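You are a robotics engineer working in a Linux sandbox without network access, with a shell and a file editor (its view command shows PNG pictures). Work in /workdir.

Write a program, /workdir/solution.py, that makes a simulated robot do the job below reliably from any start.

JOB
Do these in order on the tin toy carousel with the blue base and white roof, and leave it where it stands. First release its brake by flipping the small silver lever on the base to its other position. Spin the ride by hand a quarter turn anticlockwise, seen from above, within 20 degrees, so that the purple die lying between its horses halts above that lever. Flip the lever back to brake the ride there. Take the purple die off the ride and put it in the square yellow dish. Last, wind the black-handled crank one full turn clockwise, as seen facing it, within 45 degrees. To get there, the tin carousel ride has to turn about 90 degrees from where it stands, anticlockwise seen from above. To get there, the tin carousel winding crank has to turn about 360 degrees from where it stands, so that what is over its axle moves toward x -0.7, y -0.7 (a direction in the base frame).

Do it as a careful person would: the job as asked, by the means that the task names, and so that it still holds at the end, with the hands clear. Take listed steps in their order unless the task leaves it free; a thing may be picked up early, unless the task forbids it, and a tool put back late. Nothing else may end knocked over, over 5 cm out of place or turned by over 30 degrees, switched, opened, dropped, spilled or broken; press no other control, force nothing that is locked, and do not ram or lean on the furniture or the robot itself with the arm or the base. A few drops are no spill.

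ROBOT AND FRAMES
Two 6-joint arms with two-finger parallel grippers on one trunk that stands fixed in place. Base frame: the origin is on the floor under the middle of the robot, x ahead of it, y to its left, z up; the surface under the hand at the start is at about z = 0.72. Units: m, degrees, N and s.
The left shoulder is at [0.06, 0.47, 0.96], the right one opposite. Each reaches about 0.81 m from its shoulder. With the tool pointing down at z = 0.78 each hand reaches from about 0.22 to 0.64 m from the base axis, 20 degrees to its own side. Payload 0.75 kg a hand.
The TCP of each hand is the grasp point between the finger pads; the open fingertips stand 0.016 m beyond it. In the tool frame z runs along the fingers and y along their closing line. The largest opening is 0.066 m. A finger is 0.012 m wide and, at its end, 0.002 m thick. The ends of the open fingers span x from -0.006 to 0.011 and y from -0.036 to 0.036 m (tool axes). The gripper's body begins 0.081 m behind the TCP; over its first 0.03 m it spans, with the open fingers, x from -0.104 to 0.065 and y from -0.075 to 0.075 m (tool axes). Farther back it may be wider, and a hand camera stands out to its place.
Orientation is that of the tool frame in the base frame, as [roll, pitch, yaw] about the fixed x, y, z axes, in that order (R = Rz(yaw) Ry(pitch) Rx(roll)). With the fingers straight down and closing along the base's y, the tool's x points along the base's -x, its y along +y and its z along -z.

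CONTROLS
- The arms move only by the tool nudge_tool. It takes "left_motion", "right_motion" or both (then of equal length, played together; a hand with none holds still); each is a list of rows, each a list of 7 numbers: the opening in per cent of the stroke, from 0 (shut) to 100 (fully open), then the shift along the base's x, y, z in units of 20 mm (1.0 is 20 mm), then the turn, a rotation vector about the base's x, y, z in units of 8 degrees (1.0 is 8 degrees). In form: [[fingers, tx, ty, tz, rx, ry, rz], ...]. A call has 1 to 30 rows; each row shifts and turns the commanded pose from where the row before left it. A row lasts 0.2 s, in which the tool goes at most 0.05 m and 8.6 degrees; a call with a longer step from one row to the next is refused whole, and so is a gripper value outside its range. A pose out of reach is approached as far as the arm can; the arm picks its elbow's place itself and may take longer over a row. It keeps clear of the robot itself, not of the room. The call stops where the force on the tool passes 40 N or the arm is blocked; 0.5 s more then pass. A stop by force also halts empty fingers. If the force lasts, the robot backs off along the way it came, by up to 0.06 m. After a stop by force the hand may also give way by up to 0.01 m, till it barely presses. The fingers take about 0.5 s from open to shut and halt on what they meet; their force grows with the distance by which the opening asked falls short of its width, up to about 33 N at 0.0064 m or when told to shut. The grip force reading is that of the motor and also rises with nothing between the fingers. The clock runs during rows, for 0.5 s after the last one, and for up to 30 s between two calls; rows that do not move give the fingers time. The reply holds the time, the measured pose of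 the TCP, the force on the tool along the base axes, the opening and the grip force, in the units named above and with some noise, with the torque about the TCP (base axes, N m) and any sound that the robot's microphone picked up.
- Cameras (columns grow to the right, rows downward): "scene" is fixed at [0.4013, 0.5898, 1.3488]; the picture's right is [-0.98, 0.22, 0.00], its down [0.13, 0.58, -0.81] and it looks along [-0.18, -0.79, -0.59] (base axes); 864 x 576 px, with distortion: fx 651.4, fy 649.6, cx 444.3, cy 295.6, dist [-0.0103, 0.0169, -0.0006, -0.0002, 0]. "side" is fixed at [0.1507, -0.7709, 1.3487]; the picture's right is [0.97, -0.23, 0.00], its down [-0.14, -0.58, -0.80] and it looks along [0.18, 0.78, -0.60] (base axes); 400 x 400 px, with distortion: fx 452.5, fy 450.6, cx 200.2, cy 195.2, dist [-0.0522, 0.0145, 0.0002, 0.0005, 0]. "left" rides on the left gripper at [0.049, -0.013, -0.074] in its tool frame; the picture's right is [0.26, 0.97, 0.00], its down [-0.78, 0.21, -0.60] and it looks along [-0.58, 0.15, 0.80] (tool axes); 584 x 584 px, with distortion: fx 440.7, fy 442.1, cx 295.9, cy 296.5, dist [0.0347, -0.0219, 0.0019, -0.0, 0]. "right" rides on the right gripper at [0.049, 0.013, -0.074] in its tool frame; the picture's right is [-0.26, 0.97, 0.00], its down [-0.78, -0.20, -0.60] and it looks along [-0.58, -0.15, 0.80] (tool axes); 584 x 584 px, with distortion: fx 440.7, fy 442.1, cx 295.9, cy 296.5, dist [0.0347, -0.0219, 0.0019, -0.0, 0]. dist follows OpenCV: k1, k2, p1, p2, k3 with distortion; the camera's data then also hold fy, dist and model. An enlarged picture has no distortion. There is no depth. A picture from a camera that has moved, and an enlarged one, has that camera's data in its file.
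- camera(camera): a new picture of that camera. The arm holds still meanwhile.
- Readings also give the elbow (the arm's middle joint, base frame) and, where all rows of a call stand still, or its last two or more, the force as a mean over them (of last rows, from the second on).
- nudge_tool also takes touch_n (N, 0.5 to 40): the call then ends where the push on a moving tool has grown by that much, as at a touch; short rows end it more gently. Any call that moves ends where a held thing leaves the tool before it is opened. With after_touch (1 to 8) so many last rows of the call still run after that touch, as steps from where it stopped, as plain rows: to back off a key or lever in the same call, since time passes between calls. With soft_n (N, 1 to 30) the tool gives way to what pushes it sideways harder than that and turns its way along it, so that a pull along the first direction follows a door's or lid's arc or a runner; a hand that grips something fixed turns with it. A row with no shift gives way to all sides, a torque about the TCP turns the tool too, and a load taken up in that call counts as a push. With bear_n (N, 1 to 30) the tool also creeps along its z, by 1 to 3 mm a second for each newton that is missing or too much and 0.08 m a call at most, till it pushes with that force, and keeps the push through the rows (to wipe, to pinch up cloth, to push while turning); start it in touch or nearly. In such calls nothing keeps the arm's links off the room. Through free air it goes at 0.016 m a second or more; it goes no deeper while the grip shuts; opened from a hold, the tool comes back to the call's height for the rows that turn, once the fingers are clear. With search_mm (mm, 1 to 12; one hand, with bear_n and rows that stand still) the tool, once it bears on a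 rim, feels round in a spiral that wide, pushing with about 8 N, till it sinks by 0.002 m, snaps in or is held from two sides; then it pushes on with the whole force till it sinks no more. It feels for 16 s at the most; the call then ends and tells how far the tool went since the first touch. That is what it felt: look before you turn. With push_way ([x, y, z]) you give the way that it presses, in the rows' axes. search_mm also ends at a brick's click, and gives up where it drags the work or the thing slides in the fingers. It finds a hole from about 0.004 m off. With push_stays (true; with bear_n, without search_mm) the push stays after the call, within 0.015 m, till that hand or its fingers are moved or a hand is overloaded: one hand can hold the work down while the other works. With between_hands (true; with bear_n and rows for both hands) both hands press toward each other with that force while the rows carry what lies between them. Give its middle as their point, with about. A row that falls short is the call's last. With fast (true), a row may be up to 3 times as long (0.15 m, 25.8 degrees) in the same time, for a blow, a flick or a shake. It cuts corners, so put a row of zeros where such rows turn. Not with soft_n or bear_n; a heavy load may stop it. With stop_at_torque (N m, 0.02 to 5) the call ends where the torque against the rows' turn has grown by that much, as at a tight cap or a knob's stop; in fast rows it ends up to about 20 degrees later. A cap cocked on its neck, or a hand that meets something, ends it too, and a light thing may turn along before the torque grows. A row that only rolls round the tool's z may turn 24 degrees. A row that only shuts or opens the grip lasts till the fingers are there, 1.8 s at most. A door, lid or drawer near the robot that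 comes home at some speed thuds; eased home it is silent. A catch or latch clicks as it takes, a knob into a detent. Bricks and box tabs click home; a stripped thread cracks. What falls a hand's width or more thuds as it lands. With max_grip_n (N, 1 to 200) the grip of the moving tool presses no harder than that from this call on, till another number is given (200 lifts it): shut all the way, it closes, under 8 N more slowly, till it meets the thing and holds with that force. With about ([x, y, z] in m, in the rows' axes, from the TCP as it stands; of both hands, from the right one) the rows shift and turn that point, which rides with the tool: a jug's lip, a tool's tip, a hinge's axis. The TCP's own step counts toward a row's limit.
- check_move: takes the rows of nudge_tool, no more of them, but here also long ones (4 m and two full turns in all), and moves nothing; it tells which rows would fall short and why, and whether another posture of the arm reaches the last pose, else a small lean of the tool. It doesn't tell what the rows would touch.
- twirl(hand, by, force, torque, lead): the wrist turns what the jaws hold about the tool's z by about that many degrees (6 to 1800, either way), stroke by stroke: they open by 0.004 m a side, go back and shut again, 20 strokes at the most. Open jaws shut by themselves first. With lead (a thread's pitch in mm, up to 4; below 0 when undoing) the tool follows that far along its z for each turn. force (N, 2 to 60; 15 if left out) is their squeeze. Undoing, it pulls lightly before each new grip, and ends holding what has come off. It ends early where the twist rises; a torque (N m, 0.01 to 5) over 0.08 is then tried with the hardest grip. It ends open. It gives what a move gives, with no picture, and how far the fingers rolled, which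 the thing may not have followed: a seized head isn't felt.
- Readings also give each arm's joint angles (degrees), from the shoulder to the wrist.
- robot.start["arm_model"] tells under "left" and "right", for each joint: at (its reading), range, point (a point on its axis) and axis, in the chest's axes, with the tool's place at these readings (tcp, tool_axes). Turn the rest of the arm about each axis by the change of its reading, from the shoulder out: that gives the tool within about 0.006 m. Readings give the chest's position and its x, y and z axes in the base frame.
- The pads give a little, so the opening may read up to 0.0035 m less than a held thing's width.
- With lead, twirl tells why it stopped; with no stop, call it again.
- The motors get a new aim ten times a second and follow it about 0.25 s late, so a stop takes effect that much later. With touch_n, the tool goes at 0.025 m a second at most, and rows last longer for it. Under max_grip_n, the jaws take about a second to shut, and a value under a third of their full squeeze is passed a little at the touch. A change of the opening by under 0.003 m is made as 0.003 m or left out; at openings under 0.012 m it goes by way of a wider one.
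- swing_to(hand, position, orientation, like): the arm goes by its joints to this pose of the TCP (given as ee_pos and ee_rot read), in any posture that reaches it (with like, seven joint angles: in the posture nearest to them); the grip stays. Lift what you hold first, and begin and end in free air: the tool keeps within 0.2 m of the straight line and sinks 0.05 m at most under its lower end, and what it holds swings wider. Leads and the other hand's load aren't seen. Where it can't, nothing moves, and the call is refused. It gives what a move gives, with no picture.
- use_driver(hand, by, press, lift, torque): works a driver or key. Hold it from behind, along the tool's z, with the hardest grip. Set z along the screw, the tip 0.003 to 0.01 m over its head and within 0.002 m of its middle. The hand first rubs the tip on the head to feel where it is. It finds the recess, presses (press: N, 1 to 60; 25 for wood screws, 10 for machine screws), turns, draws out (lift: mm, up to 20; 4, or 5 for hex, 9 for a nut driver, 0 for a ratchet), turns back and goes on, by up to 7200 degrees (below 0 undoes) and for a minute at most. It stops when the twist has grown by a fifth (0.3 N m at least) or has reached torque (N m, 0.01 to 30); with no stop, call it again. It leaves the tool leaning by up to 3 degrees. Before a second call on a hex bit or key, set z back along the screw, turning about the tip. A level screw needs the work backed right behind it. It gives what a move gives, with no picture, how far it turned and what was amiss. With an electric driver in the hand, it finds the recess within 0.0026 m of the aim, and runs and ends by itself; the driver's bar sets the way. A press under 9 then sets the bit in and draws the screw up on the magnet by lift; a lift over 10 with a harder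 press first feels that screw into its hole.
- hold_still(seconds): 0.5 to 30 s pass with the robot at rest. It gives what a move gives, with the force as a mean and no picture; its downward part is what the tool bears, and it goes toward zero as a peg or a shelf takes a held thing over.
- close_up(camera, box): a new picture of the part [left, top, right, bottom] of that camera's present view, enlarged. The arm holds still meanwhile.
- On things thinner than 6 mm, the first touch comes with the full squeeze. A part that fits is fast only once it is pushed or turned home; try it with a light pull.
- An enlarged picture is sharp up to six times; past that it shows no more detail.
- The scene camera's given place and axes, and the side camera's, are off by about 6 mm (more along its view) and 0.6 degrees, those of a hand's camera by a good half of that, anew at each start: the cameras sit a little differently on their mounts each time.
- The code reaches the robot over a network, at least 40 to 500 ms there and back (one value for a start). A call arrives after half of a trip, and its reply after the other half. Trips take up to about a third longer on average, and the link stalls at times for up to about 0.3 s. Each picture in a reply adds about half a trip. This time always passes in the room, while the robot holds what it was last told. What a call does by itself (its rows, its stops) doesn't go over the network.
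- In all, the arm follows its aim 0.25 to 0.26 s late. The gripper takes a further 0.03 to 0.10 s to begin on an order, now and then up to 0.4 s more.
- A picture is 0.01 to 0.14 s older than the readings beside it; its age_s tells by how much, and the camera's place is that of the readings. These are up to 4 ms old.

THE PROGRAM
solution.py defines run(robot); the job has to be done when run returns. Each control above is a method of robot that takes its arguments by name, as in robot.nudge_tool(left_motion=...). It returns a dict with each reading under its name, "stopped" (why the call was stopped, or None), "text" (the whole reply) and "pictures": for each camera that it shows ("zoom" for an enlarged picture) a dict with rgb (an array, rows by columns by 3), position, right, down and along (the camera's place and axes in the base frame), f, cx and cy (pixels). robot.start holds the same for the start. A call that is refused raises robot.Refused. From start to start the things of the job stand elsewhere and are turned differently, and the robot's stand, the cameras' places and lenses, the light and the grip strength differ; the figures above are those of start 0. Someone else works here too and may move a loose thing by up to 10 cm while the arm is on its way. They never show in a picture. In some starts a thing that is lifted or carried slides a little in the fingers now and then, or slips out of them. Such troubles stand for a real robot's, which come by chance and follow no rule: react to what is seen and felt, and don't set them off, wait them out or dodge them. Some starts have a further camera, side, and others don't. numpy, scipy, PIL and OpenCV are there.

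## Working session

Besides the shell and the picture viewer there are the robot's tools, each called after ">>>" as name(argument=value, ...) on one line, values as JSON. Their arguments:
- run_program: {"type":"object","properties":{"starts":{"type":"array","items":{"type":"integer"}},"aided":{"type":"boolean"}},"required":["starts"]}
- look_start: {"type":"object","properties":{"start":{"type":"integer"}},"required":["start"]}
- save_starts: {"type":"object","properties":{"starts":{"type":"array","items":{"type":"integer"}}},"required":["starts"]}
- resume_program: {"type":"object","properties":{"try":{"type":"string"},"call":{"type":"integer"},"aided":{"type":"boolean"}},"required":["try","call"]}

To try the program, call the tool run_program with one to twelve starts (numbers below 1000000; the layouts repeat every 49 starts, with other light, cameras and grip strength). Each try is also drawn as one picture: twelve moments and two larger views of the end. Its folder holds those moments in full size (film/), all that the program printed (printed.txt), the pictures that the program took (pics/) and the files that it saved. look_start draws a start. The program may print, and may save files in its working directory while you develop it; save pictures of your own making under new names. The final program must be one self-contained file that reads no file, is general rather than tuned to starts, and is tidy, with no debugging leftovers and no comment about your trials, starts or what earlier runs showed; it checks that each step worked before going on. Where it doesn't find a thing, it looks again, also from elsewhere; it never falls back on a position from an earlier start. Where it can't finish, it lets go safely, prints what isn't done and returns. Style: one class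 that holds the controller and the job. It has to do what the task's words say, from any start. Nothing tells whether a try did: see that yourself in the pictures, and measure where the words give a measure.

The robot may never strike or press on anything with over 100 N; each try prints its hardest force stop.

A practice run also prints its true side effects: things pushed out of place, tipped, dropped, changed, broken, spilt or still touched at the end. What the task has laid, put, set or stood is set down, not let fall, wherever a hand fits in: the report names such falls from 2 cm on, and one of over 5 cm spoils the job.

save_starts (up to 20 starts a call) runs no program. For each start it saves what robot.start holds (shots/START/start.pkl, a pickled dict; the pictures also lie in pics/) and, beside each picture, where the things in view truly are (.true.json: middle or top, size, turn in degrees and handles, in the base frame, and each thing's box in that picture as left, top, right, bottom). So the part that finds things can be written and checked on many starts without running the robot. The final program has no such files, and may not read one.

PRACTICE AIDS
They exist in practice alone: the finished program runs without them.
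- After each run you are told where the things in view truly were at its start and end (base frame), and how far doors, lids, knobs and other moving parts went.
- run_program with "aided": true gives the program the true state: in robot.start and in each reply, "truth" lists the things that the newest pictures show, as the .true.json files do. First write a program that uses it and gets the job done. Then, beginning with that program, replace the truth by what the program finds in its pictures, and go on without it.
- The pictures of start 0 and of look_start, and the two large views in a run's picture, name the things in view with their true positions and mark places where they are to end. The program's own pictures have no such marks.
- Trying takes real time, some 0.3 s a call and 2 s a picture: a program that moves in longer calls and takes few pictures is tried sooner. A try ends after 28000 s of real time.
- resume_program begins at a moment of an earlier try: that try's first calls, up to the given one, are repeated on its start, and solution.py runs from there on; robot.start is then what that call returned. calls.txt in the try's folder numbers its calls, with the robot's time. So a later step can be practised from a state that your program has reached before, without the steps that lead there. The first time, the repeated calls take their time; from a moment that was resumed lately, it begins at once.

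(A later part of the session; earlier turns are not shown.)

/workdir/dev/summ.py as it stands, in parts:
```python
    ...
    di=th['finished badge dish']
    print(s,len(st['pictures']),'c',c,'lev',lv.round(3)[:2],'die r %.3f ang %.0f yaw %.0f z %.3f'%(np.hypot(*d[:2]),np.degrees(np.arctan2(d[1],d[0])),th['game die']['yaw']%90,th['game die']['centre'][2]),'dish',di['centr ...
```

View /workdir/runs/003_start18/pics/001_zoom.png

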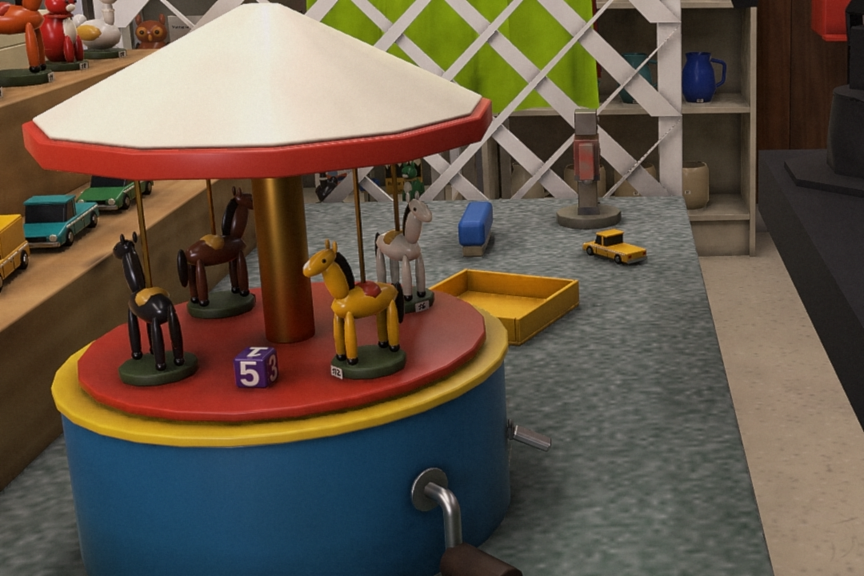

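View /workdir/runs/003_start18/pics/002_zoom.png

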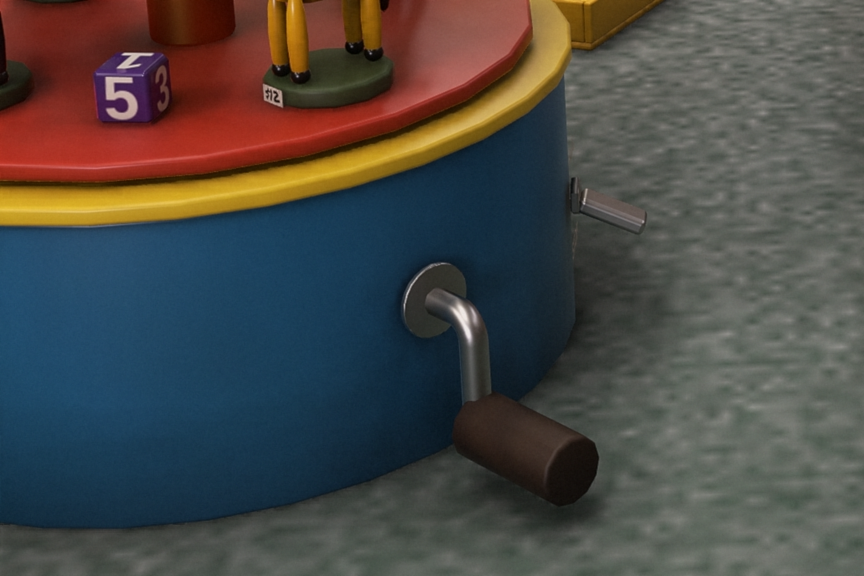

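View /workdir/runs/003_start18/film.png

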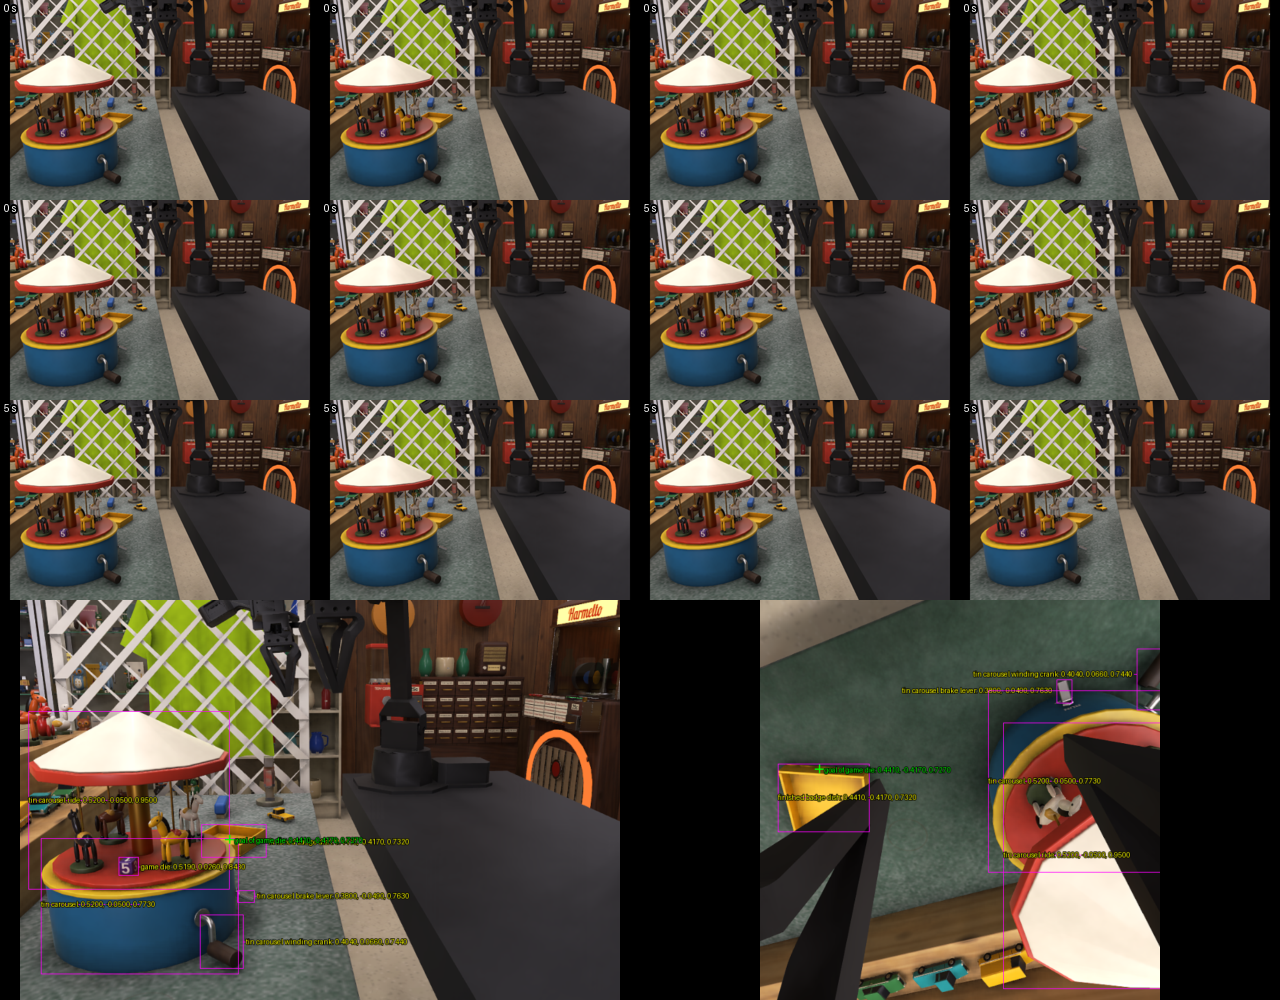

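```bash
cd /workdir; cat > dev/lib.py <<'E'
import pickle, json, glob, numpy as np, cv2
from scipy.spatial.transform import Rotation as Rot
def load_start(s): return pickle.load(open(f'/workdir/shots/{s}/start.pkl','rb'))
def truth(s):
    th={}
    for f in glob.glob(f'/workdir/shots/{s}/pics/*.true.json'):
        for t in json.load(open(f))['things']: th[t['name']]=t
    return th
def load_pic(path):
    p=json.load(open(path.replace('.png','.json')))
    p={k:(np.array(v) if isinstance(v,list) else v) for k,v in p.items()}
    p['rgb']=cv2.imread(path)[:,:,::-1].copy()
    return p
def camR(p): return np.array([p['right'],p['down'],p['along']]).T
def proj(p,X):
    X=np.asarray(X,float)
    d=(X-p['position'])@camR(p)
    x=d[...,0]/d[...,2]; y=d[...,1]/d[...,2]
    if 'dist' in p:
        k1,k2,p1,p2,k3=p['dist']; r2=x*x+y*y; s=1+k1*r2+k2*r2*r2+k3*r2**3
        x,y=x*s+2*p1*x*y+p2*(r2+2*x*x), y*s+p1*(r2+2*y*y)+2*p2*x*y
    return np.stack([p['cx']+p['f']*x,p['cy']+p.get('fy',p['f'])*y],-1)
def ray(p,uv):
    uv=np.asarray(uv,float).reshape(-1,1,2)
    K=np.array([[p['f'],0,p['cx']],[0,p.get('fy',p['f']),p['cy']],[0,0,1]])
    n=cv2.undistortPoints(uv,K,np.array(p.get('dist',np.zeros(5)),float)).reshape(-1,2)
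    d=np.c_[n,np.ones(len(n))]@camR(p).T
    return d/np.linalg.norm(d,axis=1,keepdims=True)
def onz(p,uv,z):
    d=ray(p,uv); return p['position']+d*((z-p['position'][2])/d[:,2])[:,None]
def circ(c,r,z,n=72,a0=0):
    a=a0+np.linspace(0,2*np.pi,n+1)
    return np.c_[c[0]+r*np.cos(a),c[1]+r*np.sin(a),np.full(n+1,z)]
def draw(im,p,X,col,s=1,closed=False):
    u=(proj(p,X)+0.5)*s-0.5
    cv2.polylines(im,[np.round(u*16).astype(np.int32)],closed,col,1,cv2.LINE_AA,4)
def mont(ims,cols,w=None):
    if w: ims=[cv2.resize(i,(w,int(i.shape[0]*w/i.shape[1])),interpolation=cv2.INTER_AREA) for i in ims]
    H=max(i.shape[0] for i in ims); W=max(i.shape[1] for i in ims)
    ims=[np.pad(i,((0,H-i.shape[0]),(0,W-i.shape[1]),(0,0))) for i in ims]
    while len(ims)%cols: ims.append(np.zeros_like(ims[0]))
    return np.vstack([np.hstack(ims[i:i+cols]) for i in range(0,len(ims),cols)])
E
cat > dev/t1.py <<'E'
from lib import *
p=load_pic('/workdir/runs/003_start18/pics/001_zoom.png')
c=(0.52,-0.05)
im=cv2.resize(p['rgb'][:,:,::-1],None,fx=2,fy=2)
for r,z in [(0.125,0.72),(0.128,0.82),(0.128,0.826),(0.115,0.834),(0.015,0.834)]:
    draw(im,p,circ(c,r,z),(0,255,0),2)
for r,z in [(0.135,0.95),(0.135,0.965)]:
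    draw(im,p,circ(c,r,z,12),(0,255,0),2)
cv2.imwrite('/workdir/dev/o.png',im[:,:1200])
# robot table edge
p=load_start(0)['pictures']['scene']
for z in (0.80,0.833): print(z,onz(p,[[425,141],[565,455],[620,122]],z).round(3))
print(onz(p,[[380,150],[525,575],[160,167]],0.72).round(3))
p=load_start(14)['pictures']['scene']
cv2.imwrite('/workdir/dev/o2.png',p['rgb'][:,:,::-1])
E
cd dev; python3 t1.py
```

```text
0.8 [[ 0.158 -0.692  0.8  ]
 [ 0.175  0.169  0.8  ]
 [-0.291 -0.703  0.8  ]]
0.833 [[ 0.173 -0.615  0.833]
 [ 0.189  0.194  0.833]
 [-0.249 -0.625  0.833]]
[[ 0.236 -0.85   0.72 ]
 [ 0.24   0.247  0.72 ]
 [ 0.731 -0.864  0.72 ]]
```

View /workdir/dev/o.png

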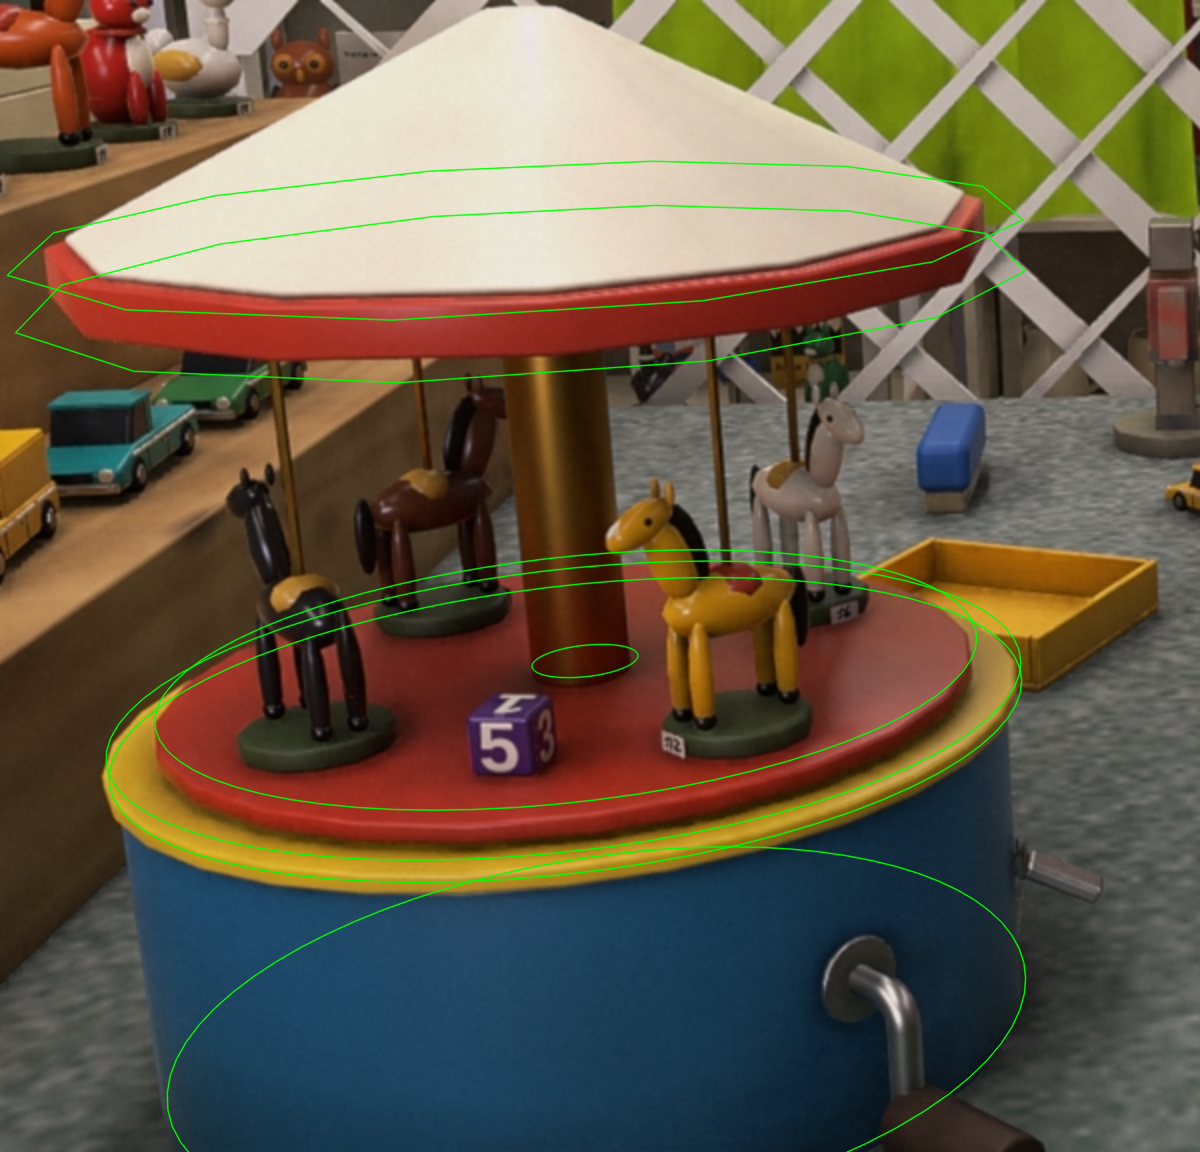

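```bash
cd /workdir/dev; cat > xcore.py <<'E'
import pickle, json, numpy as np, cv2
from scipy.spatial.transform import Rotation as Rot, Slerp
np.set_printoptions(precision=4,suppress=True,linewidth=160)
def tool(az,pitch,cam_up=True,roll=0):
    a,p=np.radians([az,pitch])
    z=np.array([np.cos(p)*np.cos(a),np.cos(p)*np.sin(a),-np.sin(p)])
    x=np.array([np.sin(p)*np.cos(a),np.sin(p)*np.sin(a),np.cos(p)])
    if not cam_up: x=-x
    R=np.c_[x,np.cross(z,x),z]
    return R@Rot.from_euler('z',roll,degrees=True).as_matrix()
def proj(p,X):
    d=(np.asarray(X,float)-p['position']); z=d@p['along']
    return np.array([p['cx']+p['f']*(d@p['right'])/z,p['cy']+p['f']*(d@p['down'])/z]),z
class X:
    def __init__(s,robot):
        s.r=robot; s.last=robot.start; s.log=[]
        s.cmd={h:s.pose(h) for h in('left','right')}
        s.grip={h:100*min(1,robot.start[h+'_gripper_width']/0.066) for h in('left','right')}
        s.tr={}
        s.note(robot.start)
    def note(s,r):
        for t in r.get('truth',[]): s.tr[t['name']]=t
        if 'left_ee_pos' in r: s.last=r
    def pose(s,h):
        return np.array(s.last[h+'_ee_pos']),Rot.from_euler('xyz',s.last[h+'_ee_rot'],degrees=True).as_matrix()
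    def state(s):
        return 'lever %.1f ride %.1f crank %.1f c %s die %s'%(s.tr['tin carousel brake lever']['now'],s.tr['tin carousel ride']['now'],s.tr['tin carousel winding crank']['now'],s.tr['tin carousel ride']['centre'],s.tr['game die']['centre'])
    def show(s,h,tag=''):
        p,R=s.pose(h); cp,cR=s.cmd[h]
        print('%-8s'%tag,h[0],'t%.1f'%s.last['time_s'],'p',p,'err mm',((p-cp)*1000).round(1),'deg',np.degrees(Rot.from_matrix(R@cR.T).as_rotvec()).round(1),'F',s.last[h+'_force'],'w',s.last[h+'_gripper_width'],s.last[h+'_grip_force'],'q',s.last[h+'_joint angles'],s.last['stopped'] or '', s.last.get('sound',''))
    def path(s,h,poses,g=None,tag='',**kw):
        if g is not None: s.grip[h]=g
        rows=[]; p,R=s.cmd[h]
        for q,Q in poses:
            rows.append([s.grip[h],*((q-p)/0.02),*(np.degrees(Rot.from_matrix(Q@R.T).as_rotvec())/8)]); p,R=q,Q
        rows=[[float(v) for v in r] for r in rows]
        for i in range(0,len(rows),30):
            r=s.r.nudge_tool(**{h+'_motion':rows[i:i+30]},**kw); s.note(r)
            if r['stopped']: break
        s.cmd[h]=(p,R)
        s.show(h,tag)
        if r['stopped']: print(r['text'])
        return r
    def go(s,h,p=None,R=None,step=0.03,ang=7,g=None,tag='',still=0,**kw):
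        p0,R0=s.cmd[h]
        p=p0 if p is None else np.array(p,float); R=R0 if R is None else R
        rv=Rot.from_matrix(R@R0.T).as_rotvec()
        n=max(1,int(np.ceil(max(np.linalg.norm(p-p0)/step,np.degrees(np.linalg.norm(rv))/ang))))
        return s.path(h,[(p0+(p-p0)*k/n,Rot.from_rotvec(rv*k/n).as_matrix()@R0) for k in range(1,n+1)]+[(p,R)]*still,g,tag,**kw)
    def pic(s,cam,tag=''):
        r=s.r.camera(camera=cam); s.note(r)
        s.log.append(dict(tag=tag,cam=cam,pic=r['pictures'][cam],read={k:v for k,v in s.last.items() if k not in('pictures','text')},truth=r.get('truth')))
        return r['pictures'][cam]
    def zoom(s,cam,P,R,tag=''):
        p=s.r.start['pictures'][cam]; H,W=p['rgb'].shape[:2]
        u,z=proj(p,P); k=R*p['f']/z
        box=[int(max(0,u[0]-k*W/H)),int(max(0,u[1]-k)),int(min(W,u[0]+k*W/H)),int(min(H,u[1]+k))]
        try: r=s.r.close_up(camera=cam,box=box)
        except s.r.Refused as e: print('refused',e); return
        s.note(r)
        s.log.append(dict(tag=tag,cam=cam,pic=r['pictures']['zoom'],read={k:v for k,v in s.last.items() if k not in('pictures','text')},truth=r.get('truth')))
    def save(s): pickle.dump(s.log,open('log.pkl','wb'))
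def run(robot):
    x=X(robot)
    try: exp(x)
    finally: x.save()
E
cat > e1.py <<'E'
def exp(x):
    h='left'
    x.go('right',[0.25,-0.4,1.1])
    P=np.array([0.38,0.28,1.03])
    x.go(h,[0.3,0.2,1.1])
    x.go(h,P,tool(0,0,False))
    x.r.hold_still(seconds=1)
    C=P-[0.07,0,0]
    x.zoom('scene',C,0.13,'A open')
    x.go(h,R=tool(0,0,False,90)); x.zoom('scene',C,0.13,'A90 open')
    x.go(h,g=45,still=2); x.zoom('scene',C,0.13,'A90 45');x.pic('left','45')
    x.go(h,g=0,still=2); x.zoom('scene',C,0.13,'A90 0');x.pic('left','0')
    x.go(h,R=tool(0,0,False,0));
    x.go(h,R=tool(0,0,False,-90)); x.zoom('scene',C,0.13,'A-90 0')
    x.go(h,R=tool(0,0,False,-179),g=100); x.zoom('scene',C,0.13,'B open');x.pic('left','100')
E
cat xcore.py e1.py > ../solution.py
```

```text
(no output)
```

>>> run_program(starts=[18], aided=true)

```text
start 18: the program ran to its end; ended at 24 s after 19 calls; force stops 0; side effects: none; picture: runs/004_start18/film.png
truly, at the start (base frame, m): tin carousel brake lever middle [0.38, -0.049, 0.763], turned to -0.0 degrees (shut 0.0, open 50.0); tin carousel ride middle [0.52, -0.05, 0.95], turned to -0.0 degrees (shut 0.0, open 360.0); game die middle [0.519, 0.026, 0.843], turned -7.0 degrees; finished badge dish middle [0.441, -0.417, 0.732], turned 67.0 degrees; tin carousel winding crank middle [0.404, 0.066, 0.744], turned to 0.0 degrees (shut 0.0, open 360.0); tin carousel middle [0.52, -0.05, 0.773], turned -135.0 degrees
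truly, at the end (base frame, m): tin carousel brake lever middle [0.38, -0.049, 0.763], turned to -0.0 degrees (shut 0.0, open 50.0); tin carousel ride middle [0.52, -0.05, 0.95], turned to -0.0 degrees (shut 0.0, open 360.0); game die middle [0.519, 0.026, 0.843], turned -7.0 degrees; finished badge dish middle [0.441, -0.417, 0.732], turned 67.0 degrees; tin carousel winding crank middle [0.404, 0.066, 0.744], turned to 0.0 degrees (shut 0.0, open 360.0); toy truck middle [0.33, -0.61, 0.733], turned -140.0 degrees
truly, parts that move: tin carousel brake lever turns from 0 (shut) to 50 (open) degrees: -0 at the start, -0 to -0 on the way, -0 at the end; tin carousel ride turns from 0 (shut) to 360 (open) degrees: -0 at the start, -0 to -0 on the way, -0 at the end; tin carousel winding crank turns from 0 (shut) to 360 (open) degrees: 0 at the start, 0 to 0 on the way, 0 at the end
         r t2.5 p [ 0.2523 -0.3966  1.1034] err mm [2.3 3.4 3.4] deg [0.4 0.2 0.1] F [10.7, 4.5, 7.0] w 0.0659 0.1 q [20.9, -27.9, 0.0, 108.3, 0.0, 100.2, 20.8]  
         l t4.0 p [0.3033 0.1943 1.0976] err mm [ 3.3 -5.7 -2.4] deg [0.2 0.5 0.1] F [9.4, -12.2, 6.1] w 0.0659 0.0 q [48.5, 2.9, 0.0, 79.3, 0.1, 99.0, 48.5]  
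         l t7.3 p [0.3799 0.2818 1.0376] err mm [-0.1  1.8  7.6] deg [-0.3  0.3 -1.2] F [0.3, -2.0, 7.1] w 0.0659 0.0 q [56.9, -6.9, 0.0, 145.9, -117.1, 68.1, 144.5]  
         l t12.6 p [0.3792 0.2836 1.0288] err mm [-0.8  3.6 -1.2] deg [ 0.9  2.3 -0.5] F [-1.3, 5.6, -4.3] w 0.0659 0.0 q [57.1, -6.4, 0.0, 145.9, -115.1, 67.2, 52.9]  
         l t14.4 p [0.3792 0.2841 1.0293] err mm [-0.8  4.1 -0.7] deg [ 1.1  2.2 -0.3] F [-2.5, 6.5, -2.6] w 0.0301 0.0 q [57.1, -6.5, 0.0, 145.9, -115.0, 67.4, 52.7]  
         l t16.5 p [0.3791 0.2836 1.029 ] err mm [-0.9  3.6 -1. ] deg [ 1.1  2.3 -0.5] F [-2.6, 1.0, -6.4] w 0.0 25.7 q [57.1, -6.4, 0.0, 145.9, -115.1, 67.3, 52.7]  
         l t20.4 p [0.3803 0.2816 1.0363] err mm [0.3 1.6 6.3] deg [ 0.2 -0.1 -1.1] F [1.1, -0.4, 7.1] w 0.0 25.4 q [56.9, -6.3, 0.0, 146.0, -117.4, 68.6, 144.6]  
         l t22.2 p [0.3802 0.2828 1.0354] err mm [0.2 2.8 5.4] deg [59.8 -0.6 -0.2] F [-0.6, 5.9, 1.6] w 0.0 25.8 q [57.0, -5.8, 0.0, 146.0, -117.2, 69.5, 175.4]  
         l t23.4 p [0.3792 0.2839 1.0334] err mm [-0.8  3.9  3.4] deg [148.5   0.1  -0.3] F [-1.0, 4.9, -6.3] w 0.0659 0.1 q [57.3, -5.8, 0.0, 146.0, -116.0, 69.5, 175.3]
```

```bash
cd /workdir/dev; cat > t2.py <<'E'
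from lib import *
import sys
log=pickle.load(open('/workdir/runs/004_start18/log.pkl','rb'))
ims=[]
for e in log:
    if e['cam']!='scene': continue
    p=e['pic']; im=(255*(p['rgb'][:,:,::-1]/255.)**0.55).astype(np.uint8).copy()
    P=np.array(e['read']['left_ee_pos']); R=Rot.from_euler('xyz',e['read']['left_ee_rot'],degrees=True).as_matrix()
    up=np.array([0,0,1.]); z=R[:,2]; up=up-z*(up@z); up/=np.linalg.norm(up)
    for a in np.arange(-0.2,0.021,0.02): draw(im,p,[P+z*a+up*0.11,P+z*a-up*0.11],(0,255,0) if abs(a)>1e-6 and abs(a+0.1)>1e-6 else (0,0,255))
    for b in np.arange(-0.1,0.11,0.02): draw(im,p,[P+z*0.02+up*b,P-z*0.2+up*b],(0,255,0) if abs(b)>1e-6 else (0,0,255))
    im=cv2.addWeighted(im,0.5,(255*(p['rgb'][:,:,::-1]/255.)**0.55).astype(np.uint8),0.5,0)
    cv2.putText(im,e['tag'],(5,20),0,0.7,(0,255,255),2); ims.append(im)
cv2.imwrite('o.png',mont(ims[:4],2))
cv2.imwrite('o2.png',mont([e['pic']['rgb'][:,:,::-1] for e in log if e['cam']=='left'],3))
E
python3 t2.py
```

```text
(no output)
```

View /workdir/dev/o.png

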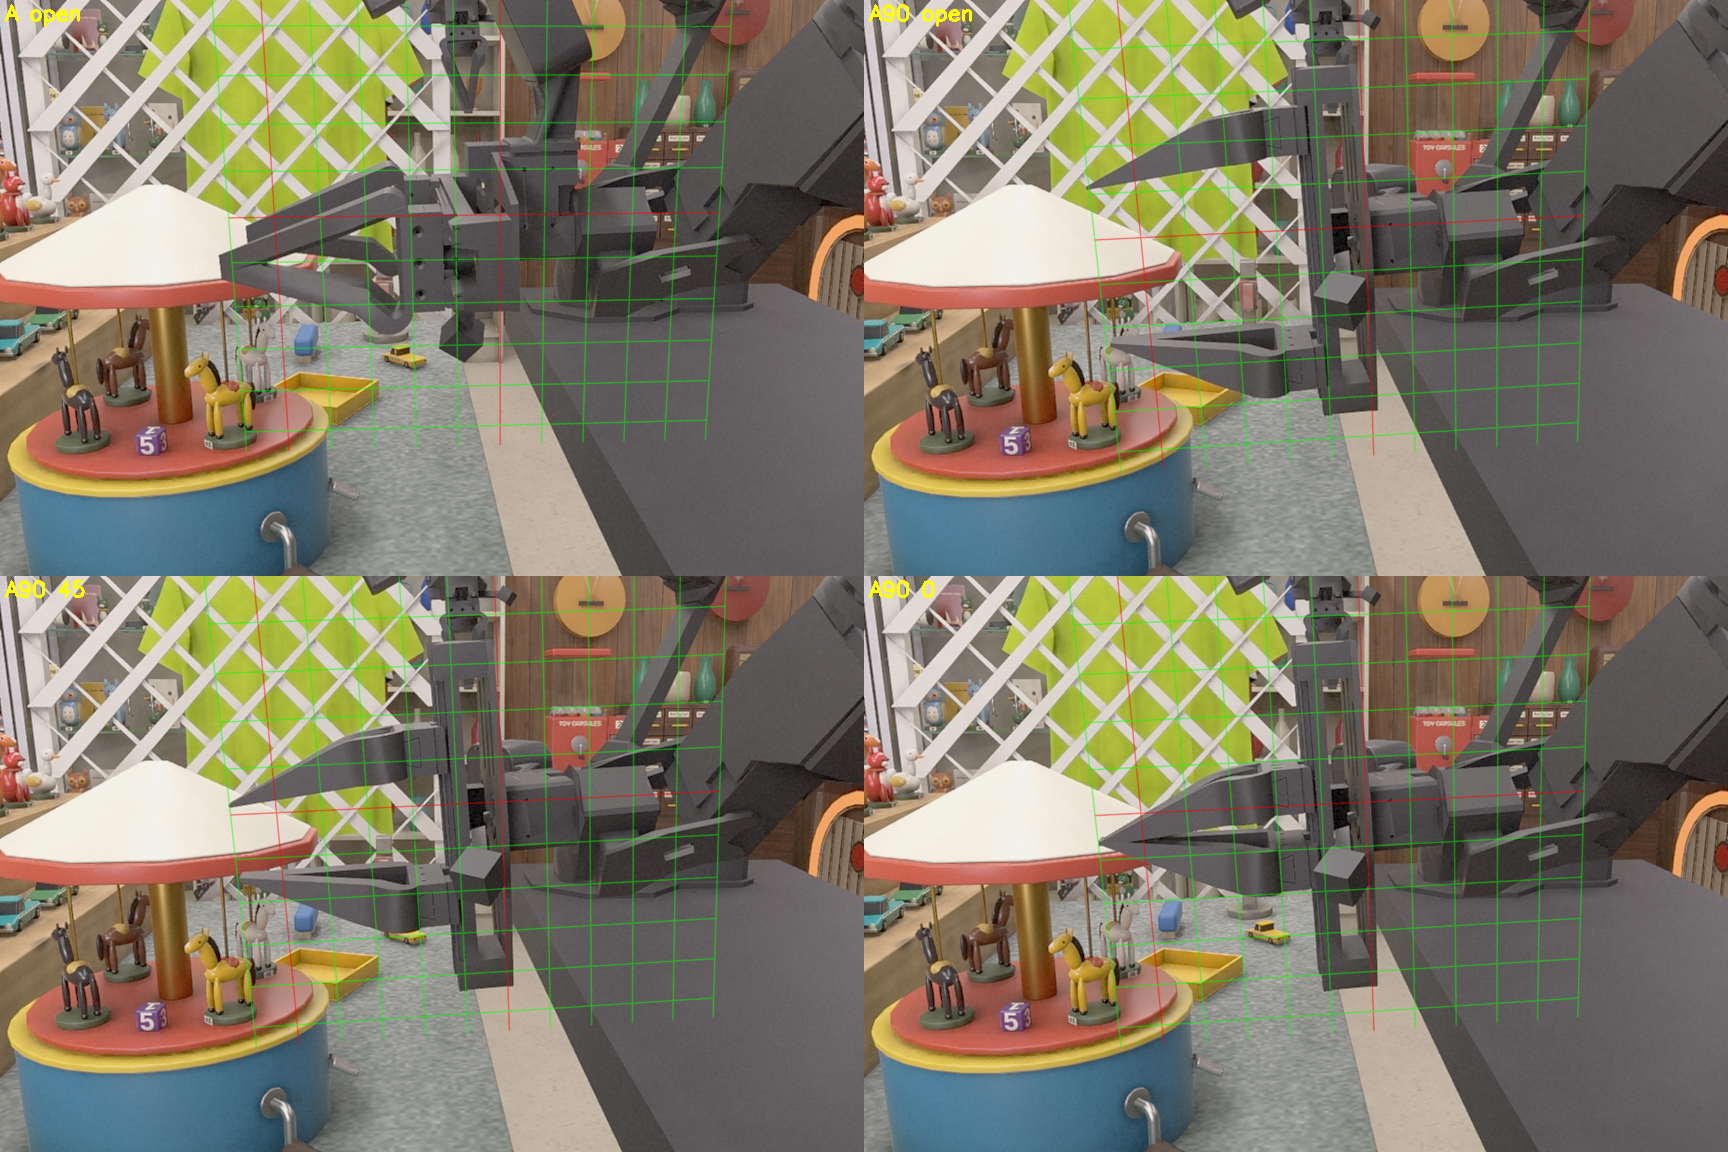

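View /workdir/dev/o2.png

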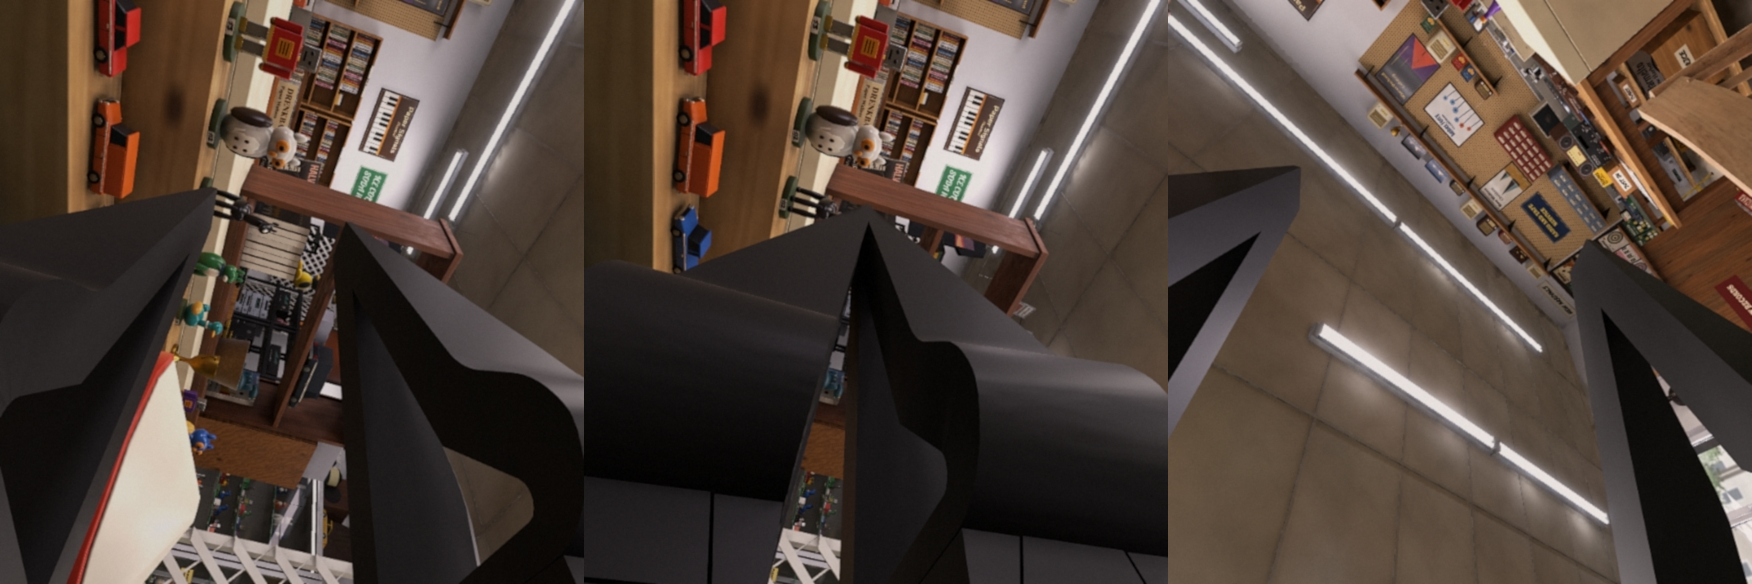

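```bash
cd /workdir/dev; cat > kin.py <<'E'
import numpy as np
from scipy.spatial.transform import Rotation as Rot
class Kin:
    def __init__(s,start,h):
        m=start['arm_model'][h]
        C=np.array(start['chest axes']).T; o=np.array(start['chest position'])
        C=np.eye(3); o=np.array([0,0,0.96])
        s.idx=[0,1,3,4,5,6]
        s.at=np.radians(np.array(m['at'])[s.idx]); s.rng=np.radians(np.array(m['range'])[s.idx])
        s.pt=np.array(m['point'])[s.idx]@C.T+o; s.ax=np.array(m['axis'])[s.idx]@C.T
        s.ax/=np.linalg.norm(s.ax,axis=1,keepdims=True)
        s.tcp=C@m['tcp']+o; s.R=Rot.from_matrix(C@np.array(m['tool_axes']).T).as_matrix()
    def fk(s,q,jac=False):
        R=np.eye(3); t=np.zeros(3); A=[];P=[]
        for a,p,d in zip(s.ax,s.pt,q-s.at):
            A.append(R@a); P.append(R@p+t)
            Q=Rot.from_rotvec(a*d).as_matrix()
            t=t+R@(p-Q@p); R=R@Q
        p=R@s.tcp+t
        if jac:
            A=np.array(A);P=np.array(P)
            return p,R@s.R,np.r_[np.cross(A,p-P).T,A.T],P
        return p,R@s.R
    def ik(s,p,R,q):
        q=np.array(q,float)
        for i in range(100):
            a,B,J,_=s.fk(q,True)
            e=np.r_[p-a,0.2*Rot.from_matrix(R@B.T).as_rotvec()]; J[3:]*=0.2
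            if np.linalg.norm(e)<1e-6: break
            d=J.T@np.linalg.solve(J@J.T+1e-6*np.eye(6),e)
            q+=d*min(1,0.3/np.abs(d).max())
        return q,np.linalg.norm(e)
E
cat > t3.py <<'E'
from lib import *
from kin import Kin
np.set_printoptions(precision=2,suppress=True,linewidth=160)
st=load_start(18)
log=pickle.load(open('/workdir/runs/004_start18/log.pkl','rb'))
for h in('left','right'):
  k=Kin(st,h)
  for e in log:
    r=e['read']; q=np.radians(np.array(r[h+'_joint angles'])[k.idx])
    p,R=k.fk(q); R2=Rot.from_euler('xyz',r[h+'_ee_rot'],degrees=True).as_matrix()
    print((p-r[h+'_ee_pos'])*1000,np.degrees(Rot.from_matrix(R@R2.T).as_rotvec()))
    if e['cam']=='left' and h=='left':
        pic=e['pic']; print('   cam in tool',(pic['position']-r[h+'_ee_pos'])@R2*1000,(R2.T@camR(pic)).T.round(4).tolist())
for s in range(6):
    st=load_start(s)
    for h in('left','right'):
        pic=st['pictures'][h]; R2=Rot.from_euler('xyz',st[h+'_ee_rot'],degrees=True).as_matrix()
        print(s,h,(pic['position']-st[h+'_ee_pos'])@R2*1000,(R2.T@camR(pic)).T.round(3).tolist(),pic['cx'],pic['cy'],pic['dist'])
E
python3 t3.py
```

```text
[-0.05 -0.34  0.25] [ 0.03 -0.06 -0.02]
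[ 0.25 -0.46 -0.25] [ 0.09  0.03 -0.03]
[ 0.2  -0.19  0.2 ] [-0.02 -0.03 -0.04]
[ 0.2  -0.19  0.2 ] [-0.02 -0.03 -0.04]
   cam in tool [ 48.63 -12.97 -73.51] [[0.2559, 0.9667, 0.0016], [-0.7749, 0.2062, -0.5976], [-0.5781, 0.1516, 0.8018]]
[ 0.36 -0.25 -0.17] [ 0.1  -0.05  0.03]
[ 0.36 -0.25 -0.17] [ 0.1  -0.05  0.03]
   cam in tool [ 48.48 -12.88 -73.07] [[0.2558, 0.9667, 0.001], [-0.7754, 0.2058, -0.5969], [-0.5772, 0.152, 0.8023]]
[-0.06 -0.2  -0.29] [ 0.05  0.07 -0.07]
[-0.02  0.24 -0.53] [0.03 0.06 0.03]
[-0.02  0.24 -0.53] [0.03 0.06 0.03]
   cam in tool [ 48.83 -12.51 -73.46] [[0.2571, 0.9664, -0.0002], [-0.7767, 0.2067, -0.595], [-0.5748, 0.1531, 0.8038]]
[ 0.04  0.23 -0.14] [-0.01  0.05  0.07]
[ 0.04  0.23 -0.14] [-0.01  0.05  0.07]
[ 0.04  0.23 -0.14] [-0.01  0.05  0.07]
[ 0.04  0.23 -0.14] [-0.01  0.05  0.07]
[ 0.04  0.23 -0.14] [-0.01  0.05  0.07]
[ 0.04  0.23 -0.14] [-0.01  0.05  0.07]
[ 0.04  0.23 -0.14] [0.09 0.04 0.07]
[ 0.04  0.23 -0.14] [0.09 0.04 0.07]
[ 0.04  0.23 -0.14] [0.09 0.04 0.07]
0 left [ 48.76 -12.64 -73.46] [[0.257, 0.966, -0.0], [-0.775, 0.206, -0.598], [-0.578, 0.154, 0.802]] 295.9 296.5 [ 0.03 -0.02  0.   -0.    0.  ]
0 right [ 49.41  13.33 -73.7 ] [[-0.255, 0.967, -0.0], [-0.776, -0.205, -0.597], [-0.577, -0.152, 0.802]] 295.9 296.5 [ 0.03 -0.02  0.   -0.    0.  ]
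1 left [ 48.79 -12.89 -73.42] [[0.256, 0.967, 0.001], [-0.776, 0.206, -0.596], [-0.577, 0.152, 0.803]] 295.9 296.5 [ 0.03 -0.02  0.   -0.    0.  ]
1 right [ 49.14  13.42 -73.55] [[-0.255, 0.967, 0.001], [-0.776, -0.205, -0.597], [-0.577, -0.153, 0.803]] 295.9 296.5 [ 0.03 -0.02  0.   -0.    0.  ]
2 left [ 48.99 -12.72 -73.4 ] [[0.256, 0.967, -0.001], [-0.776, 0.205, -0.597], [-0.577, 0.154, 0.802]] 295.9 296.5 [ 0.03 -0.02  0.   -0.    0.  ]
2 right [ 49.29  13.42 -73.4 ] [[-0.257, 0.966, -0.001], [-0.775, -0.207, -0.597], [-0.577, -0.153, 0.802]] 295.9 296.5 [ 0.03 -0.02  0.   -0.    0.  ]
3 left [ 48.79 -12.96 -73.15] [[0.258, 0.966, 0.001], [-0.774, 0.207, -0.598], [-0.578, 0.154, 0.802]] 295.9 296.5 [ 0.03 -0.02  0.   -0.    0.  ]
3 right [ 48.99  13.03 -73.59] [[-0.254, 0.967, -0.0], [-0.776, -0.204, -0.597], [-0.578, -0.152, 0.802]] 295.9 296.5 [ 0.03 -0.02  0.   -0.    0.  ]
4 left [ 48.66 -12.72 -73.08] [[0.254, 0.967, 0.0], [-0.776, 0.204, -0.596], [-0.577, 0.151, 0.803]] 295.9 296.5 [ 0.03 -0.02  0.   -0.    0.  ]
4 right [ 49.25  13.24 -73.41] [[-0.258, 0.966, -0.001], [-0.775, -0.208, -0.597], [-0.577, -0.154, 0.802]] 295.9 296.5 [ 0.03 -0.02  0.   -0.    0.  ]
5 left [ 48.84 -12.64 -73.32] [[0.255, 0.967, 0.0], [-0.775, 0.205, -0.597], [-0.578, 0.152, 0.802]] 295.9 296.5 [ 0.03 -0.02  0.   -0.    0.  ]
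5 right [ 49.12  13.39 -73.44] [[-0.256, 0.967, 0.001], [-0.775, -0.205, -0.598], [-0.578, -0.154, 0.802]] 295.9 296.5 [ 0.03 -0.02  0.   -0.    0.  ]
```

```bash
cd /workdir/dev; cat > t4.py <<'E'
from lib import *
from kin import Kin
from xcore import tool
np.set_printoptions(precision=0,suppress=True,linewidth=160)
st=load_start(18)
for h in('right','left'):
  k=Kin(st,h)
  q0=k.at.copy(); q0[5]-=np.pi
  for c in [(0.47,-0.05),(0.52,0.05),(0.57,0.1),(0.57,-0.1),(0.52,-0.1)]:
    c=np.array([*c,0]); q=q0; print(h,c*100)
    L=[('hi',c+[-0.2,0,1.0],tool(0,70)),('lever',c+[-0.146,0,0.765],tool(0,55)),('lever',c+[-0.146,0,0.765],tool(0,40)),('die',c+[-0.04,0,0.845],tool(0,22)),('die',c+[-0.11,0,0.845],tool(0,22)),('back',c+[-0.17,0,0.88],tool(0,22))]
    if h=='left': L=L[:1]+[('crank%d'%p,c+[-0.122,0.122,z],tool(-45,p)) for p in(60,45,30) for z in (0.74,0.81)]
    for n,p,R in L:
        q,e=k.ik(p,R,q); P=k.fk(q,True)[3]
        print('  ',n,np.degrees(q),'%.4f'%e,'wrist',P[4]*1000)
E
python3 t4.py
```

```text
right [47. -5.  0.]
   hi [  71.   17.   81.  -20.   76. -105.] 0.0000 wrist [ 202.  -50. 1188.]
   lever [ 70.  41.  96. -52.  43. -70.] 0.0000 wrist [209. -50. 929.]
   lever [ 75.  45.  98. -73.  51. -49.] 0.0000 wrist [171. -50. 893.]
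   die [ 66.  44.  92. -91.  58. -49.] 0.0000 wrist [245. -50. 920.]
   die [ 75.  41.  99. -86.  64. -44.] 0.0000 wrist [175. -50. 920.]
   back [ 83.  34. 103. -80.  69. -46.] 0.0000 wrist [115. -50. 955.]
right [52.  5.  0.]
   hi [  70.   48.   28.  -19.   96. -114.] 0.0000 wrist [ 252.   50. 1188.]
   lever [ 69.  59.  57. -40.  57. -90.] 0.0000 wrist [259.  50. 929.]
   lever [ 73.  61.  62. -60.  58. -73.] 0.0000 wrist [221.  50. 893.]
   die [ 66.  64.  50. -77.  60. -75.] 0.0000 wrist [295.  50. 920.]
   die [ 72.  58.  62. -78.  65. -66.] 0.0000 wrist [225.  50. 920.]
   back [ 79.  51.  69. -76.  70. -65.] 0.0000 wrist [165.  50. 955.]
right [57. 10.  0.]
   hi [  67.   60.    9.  -17.  103. -118.] 0.0594 wrist [ 282.   53. 1169.]
   lever [  66.   80.   15.  -33.   72. -107.] 0.0209 wrist [302.  84. 929.]
   lever [  70.   93.   -5.  -47.   76. -105.] 0.0055 wrist [267.  89. 895.]
   die [  63.   90.   -5.  -62.   66. -107.] 0.0289 wrist [328.  65. 922.]
   die [  69.   90.   -4.  -65.   72. -102.] 0.0043 wrist [271.  90. 920.]
   back [  75.   92.  -15.  -65.   81. -108.] 0.0000 wrist [215. 100. 955.]
right [ 57. -10.   0.]
   hi [  57.   17.   81.  -18.   72. -119.] 0.0000 wrist [ 302. -100. 1188.]
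   lever [ 56.  41.  96. -56.  35. -79.] 0.0000 wrist [ 309. -100.  929.]
   lever [ 60.  44. 101. -84.  42. -50.] 0.0000 wrist [ 271. -100.  893.]
   die [  52.   45.   90. -100.   48.  -49.] 0.0000 wrist [ 345. -100.  920.]
   die [ 60.  40. 101. -99.  54. -42.] 0.0000 wrist [ 275. -100.  920.]
   back [ 67.  32. 108. -92.  59. -44.] 0.0000 wrist [ 215. -100.  955.]
right [ 52. -10.   0.]
   hi [  63.   12.   88.  -19.   71. -113.] 0.0000 wrist [ 252. -100. 1188.]
   lever [ 62.  38. 103. -59.  36. -70.] 0.0000 wrist [ 259. -100.  929.]
   lever [ 66.  41. 106. -83.  45. -44.] 0.0000 wrist [ 221. -100.  893.]
   die [  58.   41.   98. -100.   53.  -44.] 0.0000 wrist [ 295. -100.  920.]
   die [ 66.  37. 107. -96.  58. -39.] 0.0000 wrist [ 225. -100.  920.]
   back [ 74.  30. 112. -88.  63. -42.] 0.0000 wrist [ 165. -100.  955.]
left [47. -5.  0.]
   hi [  75.   41.   41.  -19.   92. -107.] 0.0000 wrist [ 202.  -50. 1188.]
   crank60 [  56.   37.  110.  -57.    7. -114.] 0.0000 wrist [277. 143. 913.]
   crank60 [  56.   27.  110.  -23.   15. -148.] 0.0000 wrist [277. 143. 983.]
   crank45 [  58.   39.  118. -156.   23.  -13.] 0.0000 wrist [248. 172. 881.]
   crank45 [  58.   27.  120. -140.   14.  -30.] 0.0000 wrist [248. 172. 951.]
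   crank30 [  59.   45.  122. -163.   47.   -4.] 0.0000 wrist [226. 194. 840.]
   crank30 [  59.   31.  126. -160.   38.   -9.] 0.0000 wrist [226. 194. 910.]
left [52.  5.  0.]
   hi [  65.   21.   75.  -19.   76. -111.] 0.0000 wrist [ 252.   50. 1188.]
   crank60 [  40.   33.  120.  -41.   -3. -143.] 0.0000 wrist [327. 243. 913.]
   crank60 [  40.   21.  120. -165.   -9.  -19.] 0.0000 wrist [327. 243. 983.]
   crank45 [  40.   36.  128. -188.   29.    3.] 0.0000 wrist [298. 272. 881.]
   crank45 [  40.   22.  130. -193.   17.    8.] 0.0000 wrist [298. 272. 951.]
   crank30 [  39.   43.  131. -186.   54.    1.] 0.0000 wrist [276. 294. 840.]
   crank30 [  39.   28.  136. -187.   44.    2.] 0.0000 wrist [276. 294. 910.]
left [57. 10.  0.]
   hi [  57.   17.   81.  -18.   72. -119.] 0.0000 wrist [ 302.  100. 1188.]
   crank60 [  29.   34.  117.   90.    8. -284.] 0.0000 wrist [377. 293. 913.]
   crank60 [  29.   23.  117.   36.   13. -230.] 0.0000 wrist [377. 293. 983.]
   crank45 [  27.   37.  124.  152.   28. -348.] 0.0000 wrist [348. 322. 881.]
   crank45 [  27.   24.  127.  137.   19. -331.] 0.0000 wrist [348. 322. 951.]
   crank30 [  25.   44.  128.  158.   52. -356.] 0.0000 wrist [326. 344. 840.]
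   crank30 [  25.   29.  132.  154.   43. -351.] 0.0000 wrist [326. 344. 910.]
left [ 57. -10.   0.]
   hi [  67.   63.    3.  -17.  106. -119.] 0.0563 wrist [ 281.  -52. 1169.]
   crank60 [  50.  119.  -59.   -2.   90. -176.] 0.0000 wrist [377.  93. 913.]
   crank60 [  50.  111.  -60.   -2.   99. -176.] 0.0000 wrist [377.  93. 983.]
   crank45 [  50.  129.  -70.   -4.   76. -175.] 0.0000 wrist [348. 122. 881.]
   crank45 [  50.  121.  -72.   -4.   86. -176.] 0.0000 wrist [348. 122. 951.]
   crank30 [  51.  138.  -76.   -6.   59. -174.] 0.0000 wrist [326. 144. 840.]
   crank30 [  51.  131.  -80.   -5.   70. -175.] 0.0000 wrist [326. 144. 910.]
left [ 52. -10.   0.]
   hi [  71.   62.    3.  -19.  108. -115.] 0.0395 wrist [ 240.  -66. 1174.]
   crank60 [  55.  124.  -69.   -5.   95. -172.] 0.0000 wrist [327.  93. 913.]
   crank60 [  55.  116.  -69.   -5.  104. -173.] 0.0000 wrist [327.  93. 983.]
   crank45 [  56.  134.  -79.   -8.   80. -171.] 0.0000 wrist [298. 122. 881.]
   crank45 [  56.  125.  -81.   -7.   91. -173.] 0.0000 wrist [298. 122. 951.]
   crank30 [  56.  143.  -84.  -11.   62. -169.] 0.0000 wrist [276. 144. 840.]
   crank30 [  56.  135.  -88.  -10.   73. -171.] 0.0000 wrist [276. 144. 910.]
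```

```bash
cd /workdir/dev; cat > e2.py <<'E'
def exp(x):
    h='right'
    c=np.array(x.tr['tin carousel ride']['centre'])*[1,1,0]
    x.go('left',[0.25,0.5,1.15])
    x.go(h,[0.26,-0.15,1.12])
    p,R=x.cmd[h]
    print(x.last['text'])
    x.go(h,R=R@Rot.from_euler('z',90,degrees=True).as_matrix(),ang=8)
    if x.last[h+'_joint angles'][6]>60: 
        print('wrong way'); x.go(h,R=R,ang=8);x.go(h,R=R@Rot.from_euler('z',-90,degrees=True).as_matrix(),ang=8)
    x.go(h,R=tool(0,90))
    x.go(h,c+[-0.24,0,1.08],tool(0,30))
    def view(tag,r,z,pitch,az=0,g=None,dy=0):
        a=np.radians(az)
        x.go(h,c+[-r*np.cos(a),-r*np.sin(a)+dy,z],tool(az,pitch),g=g,tag=tag,still=2); x.pic(h,tag)
    view('over',0.25,1.03,10)
    view('over2',0.24,0.95,10)
    view('over3',0.24,0.92,15,20)
    view('die',0.17,0.90,20)
    view('die2',0.15,0.875,20,g=50)
    view('lev1',0.19,0.86,35,g=100)
    view('lev2',0.19,0.81,40)
    view('lev3',0.18,0.80,50,g=50)
    view('lev4',0.20,0.90,30,g=100)
    view('back',0.24,1.0,30,g=100)
E
cat xcore.py e2.py > ../solution.py
```

```text
(no output)
```

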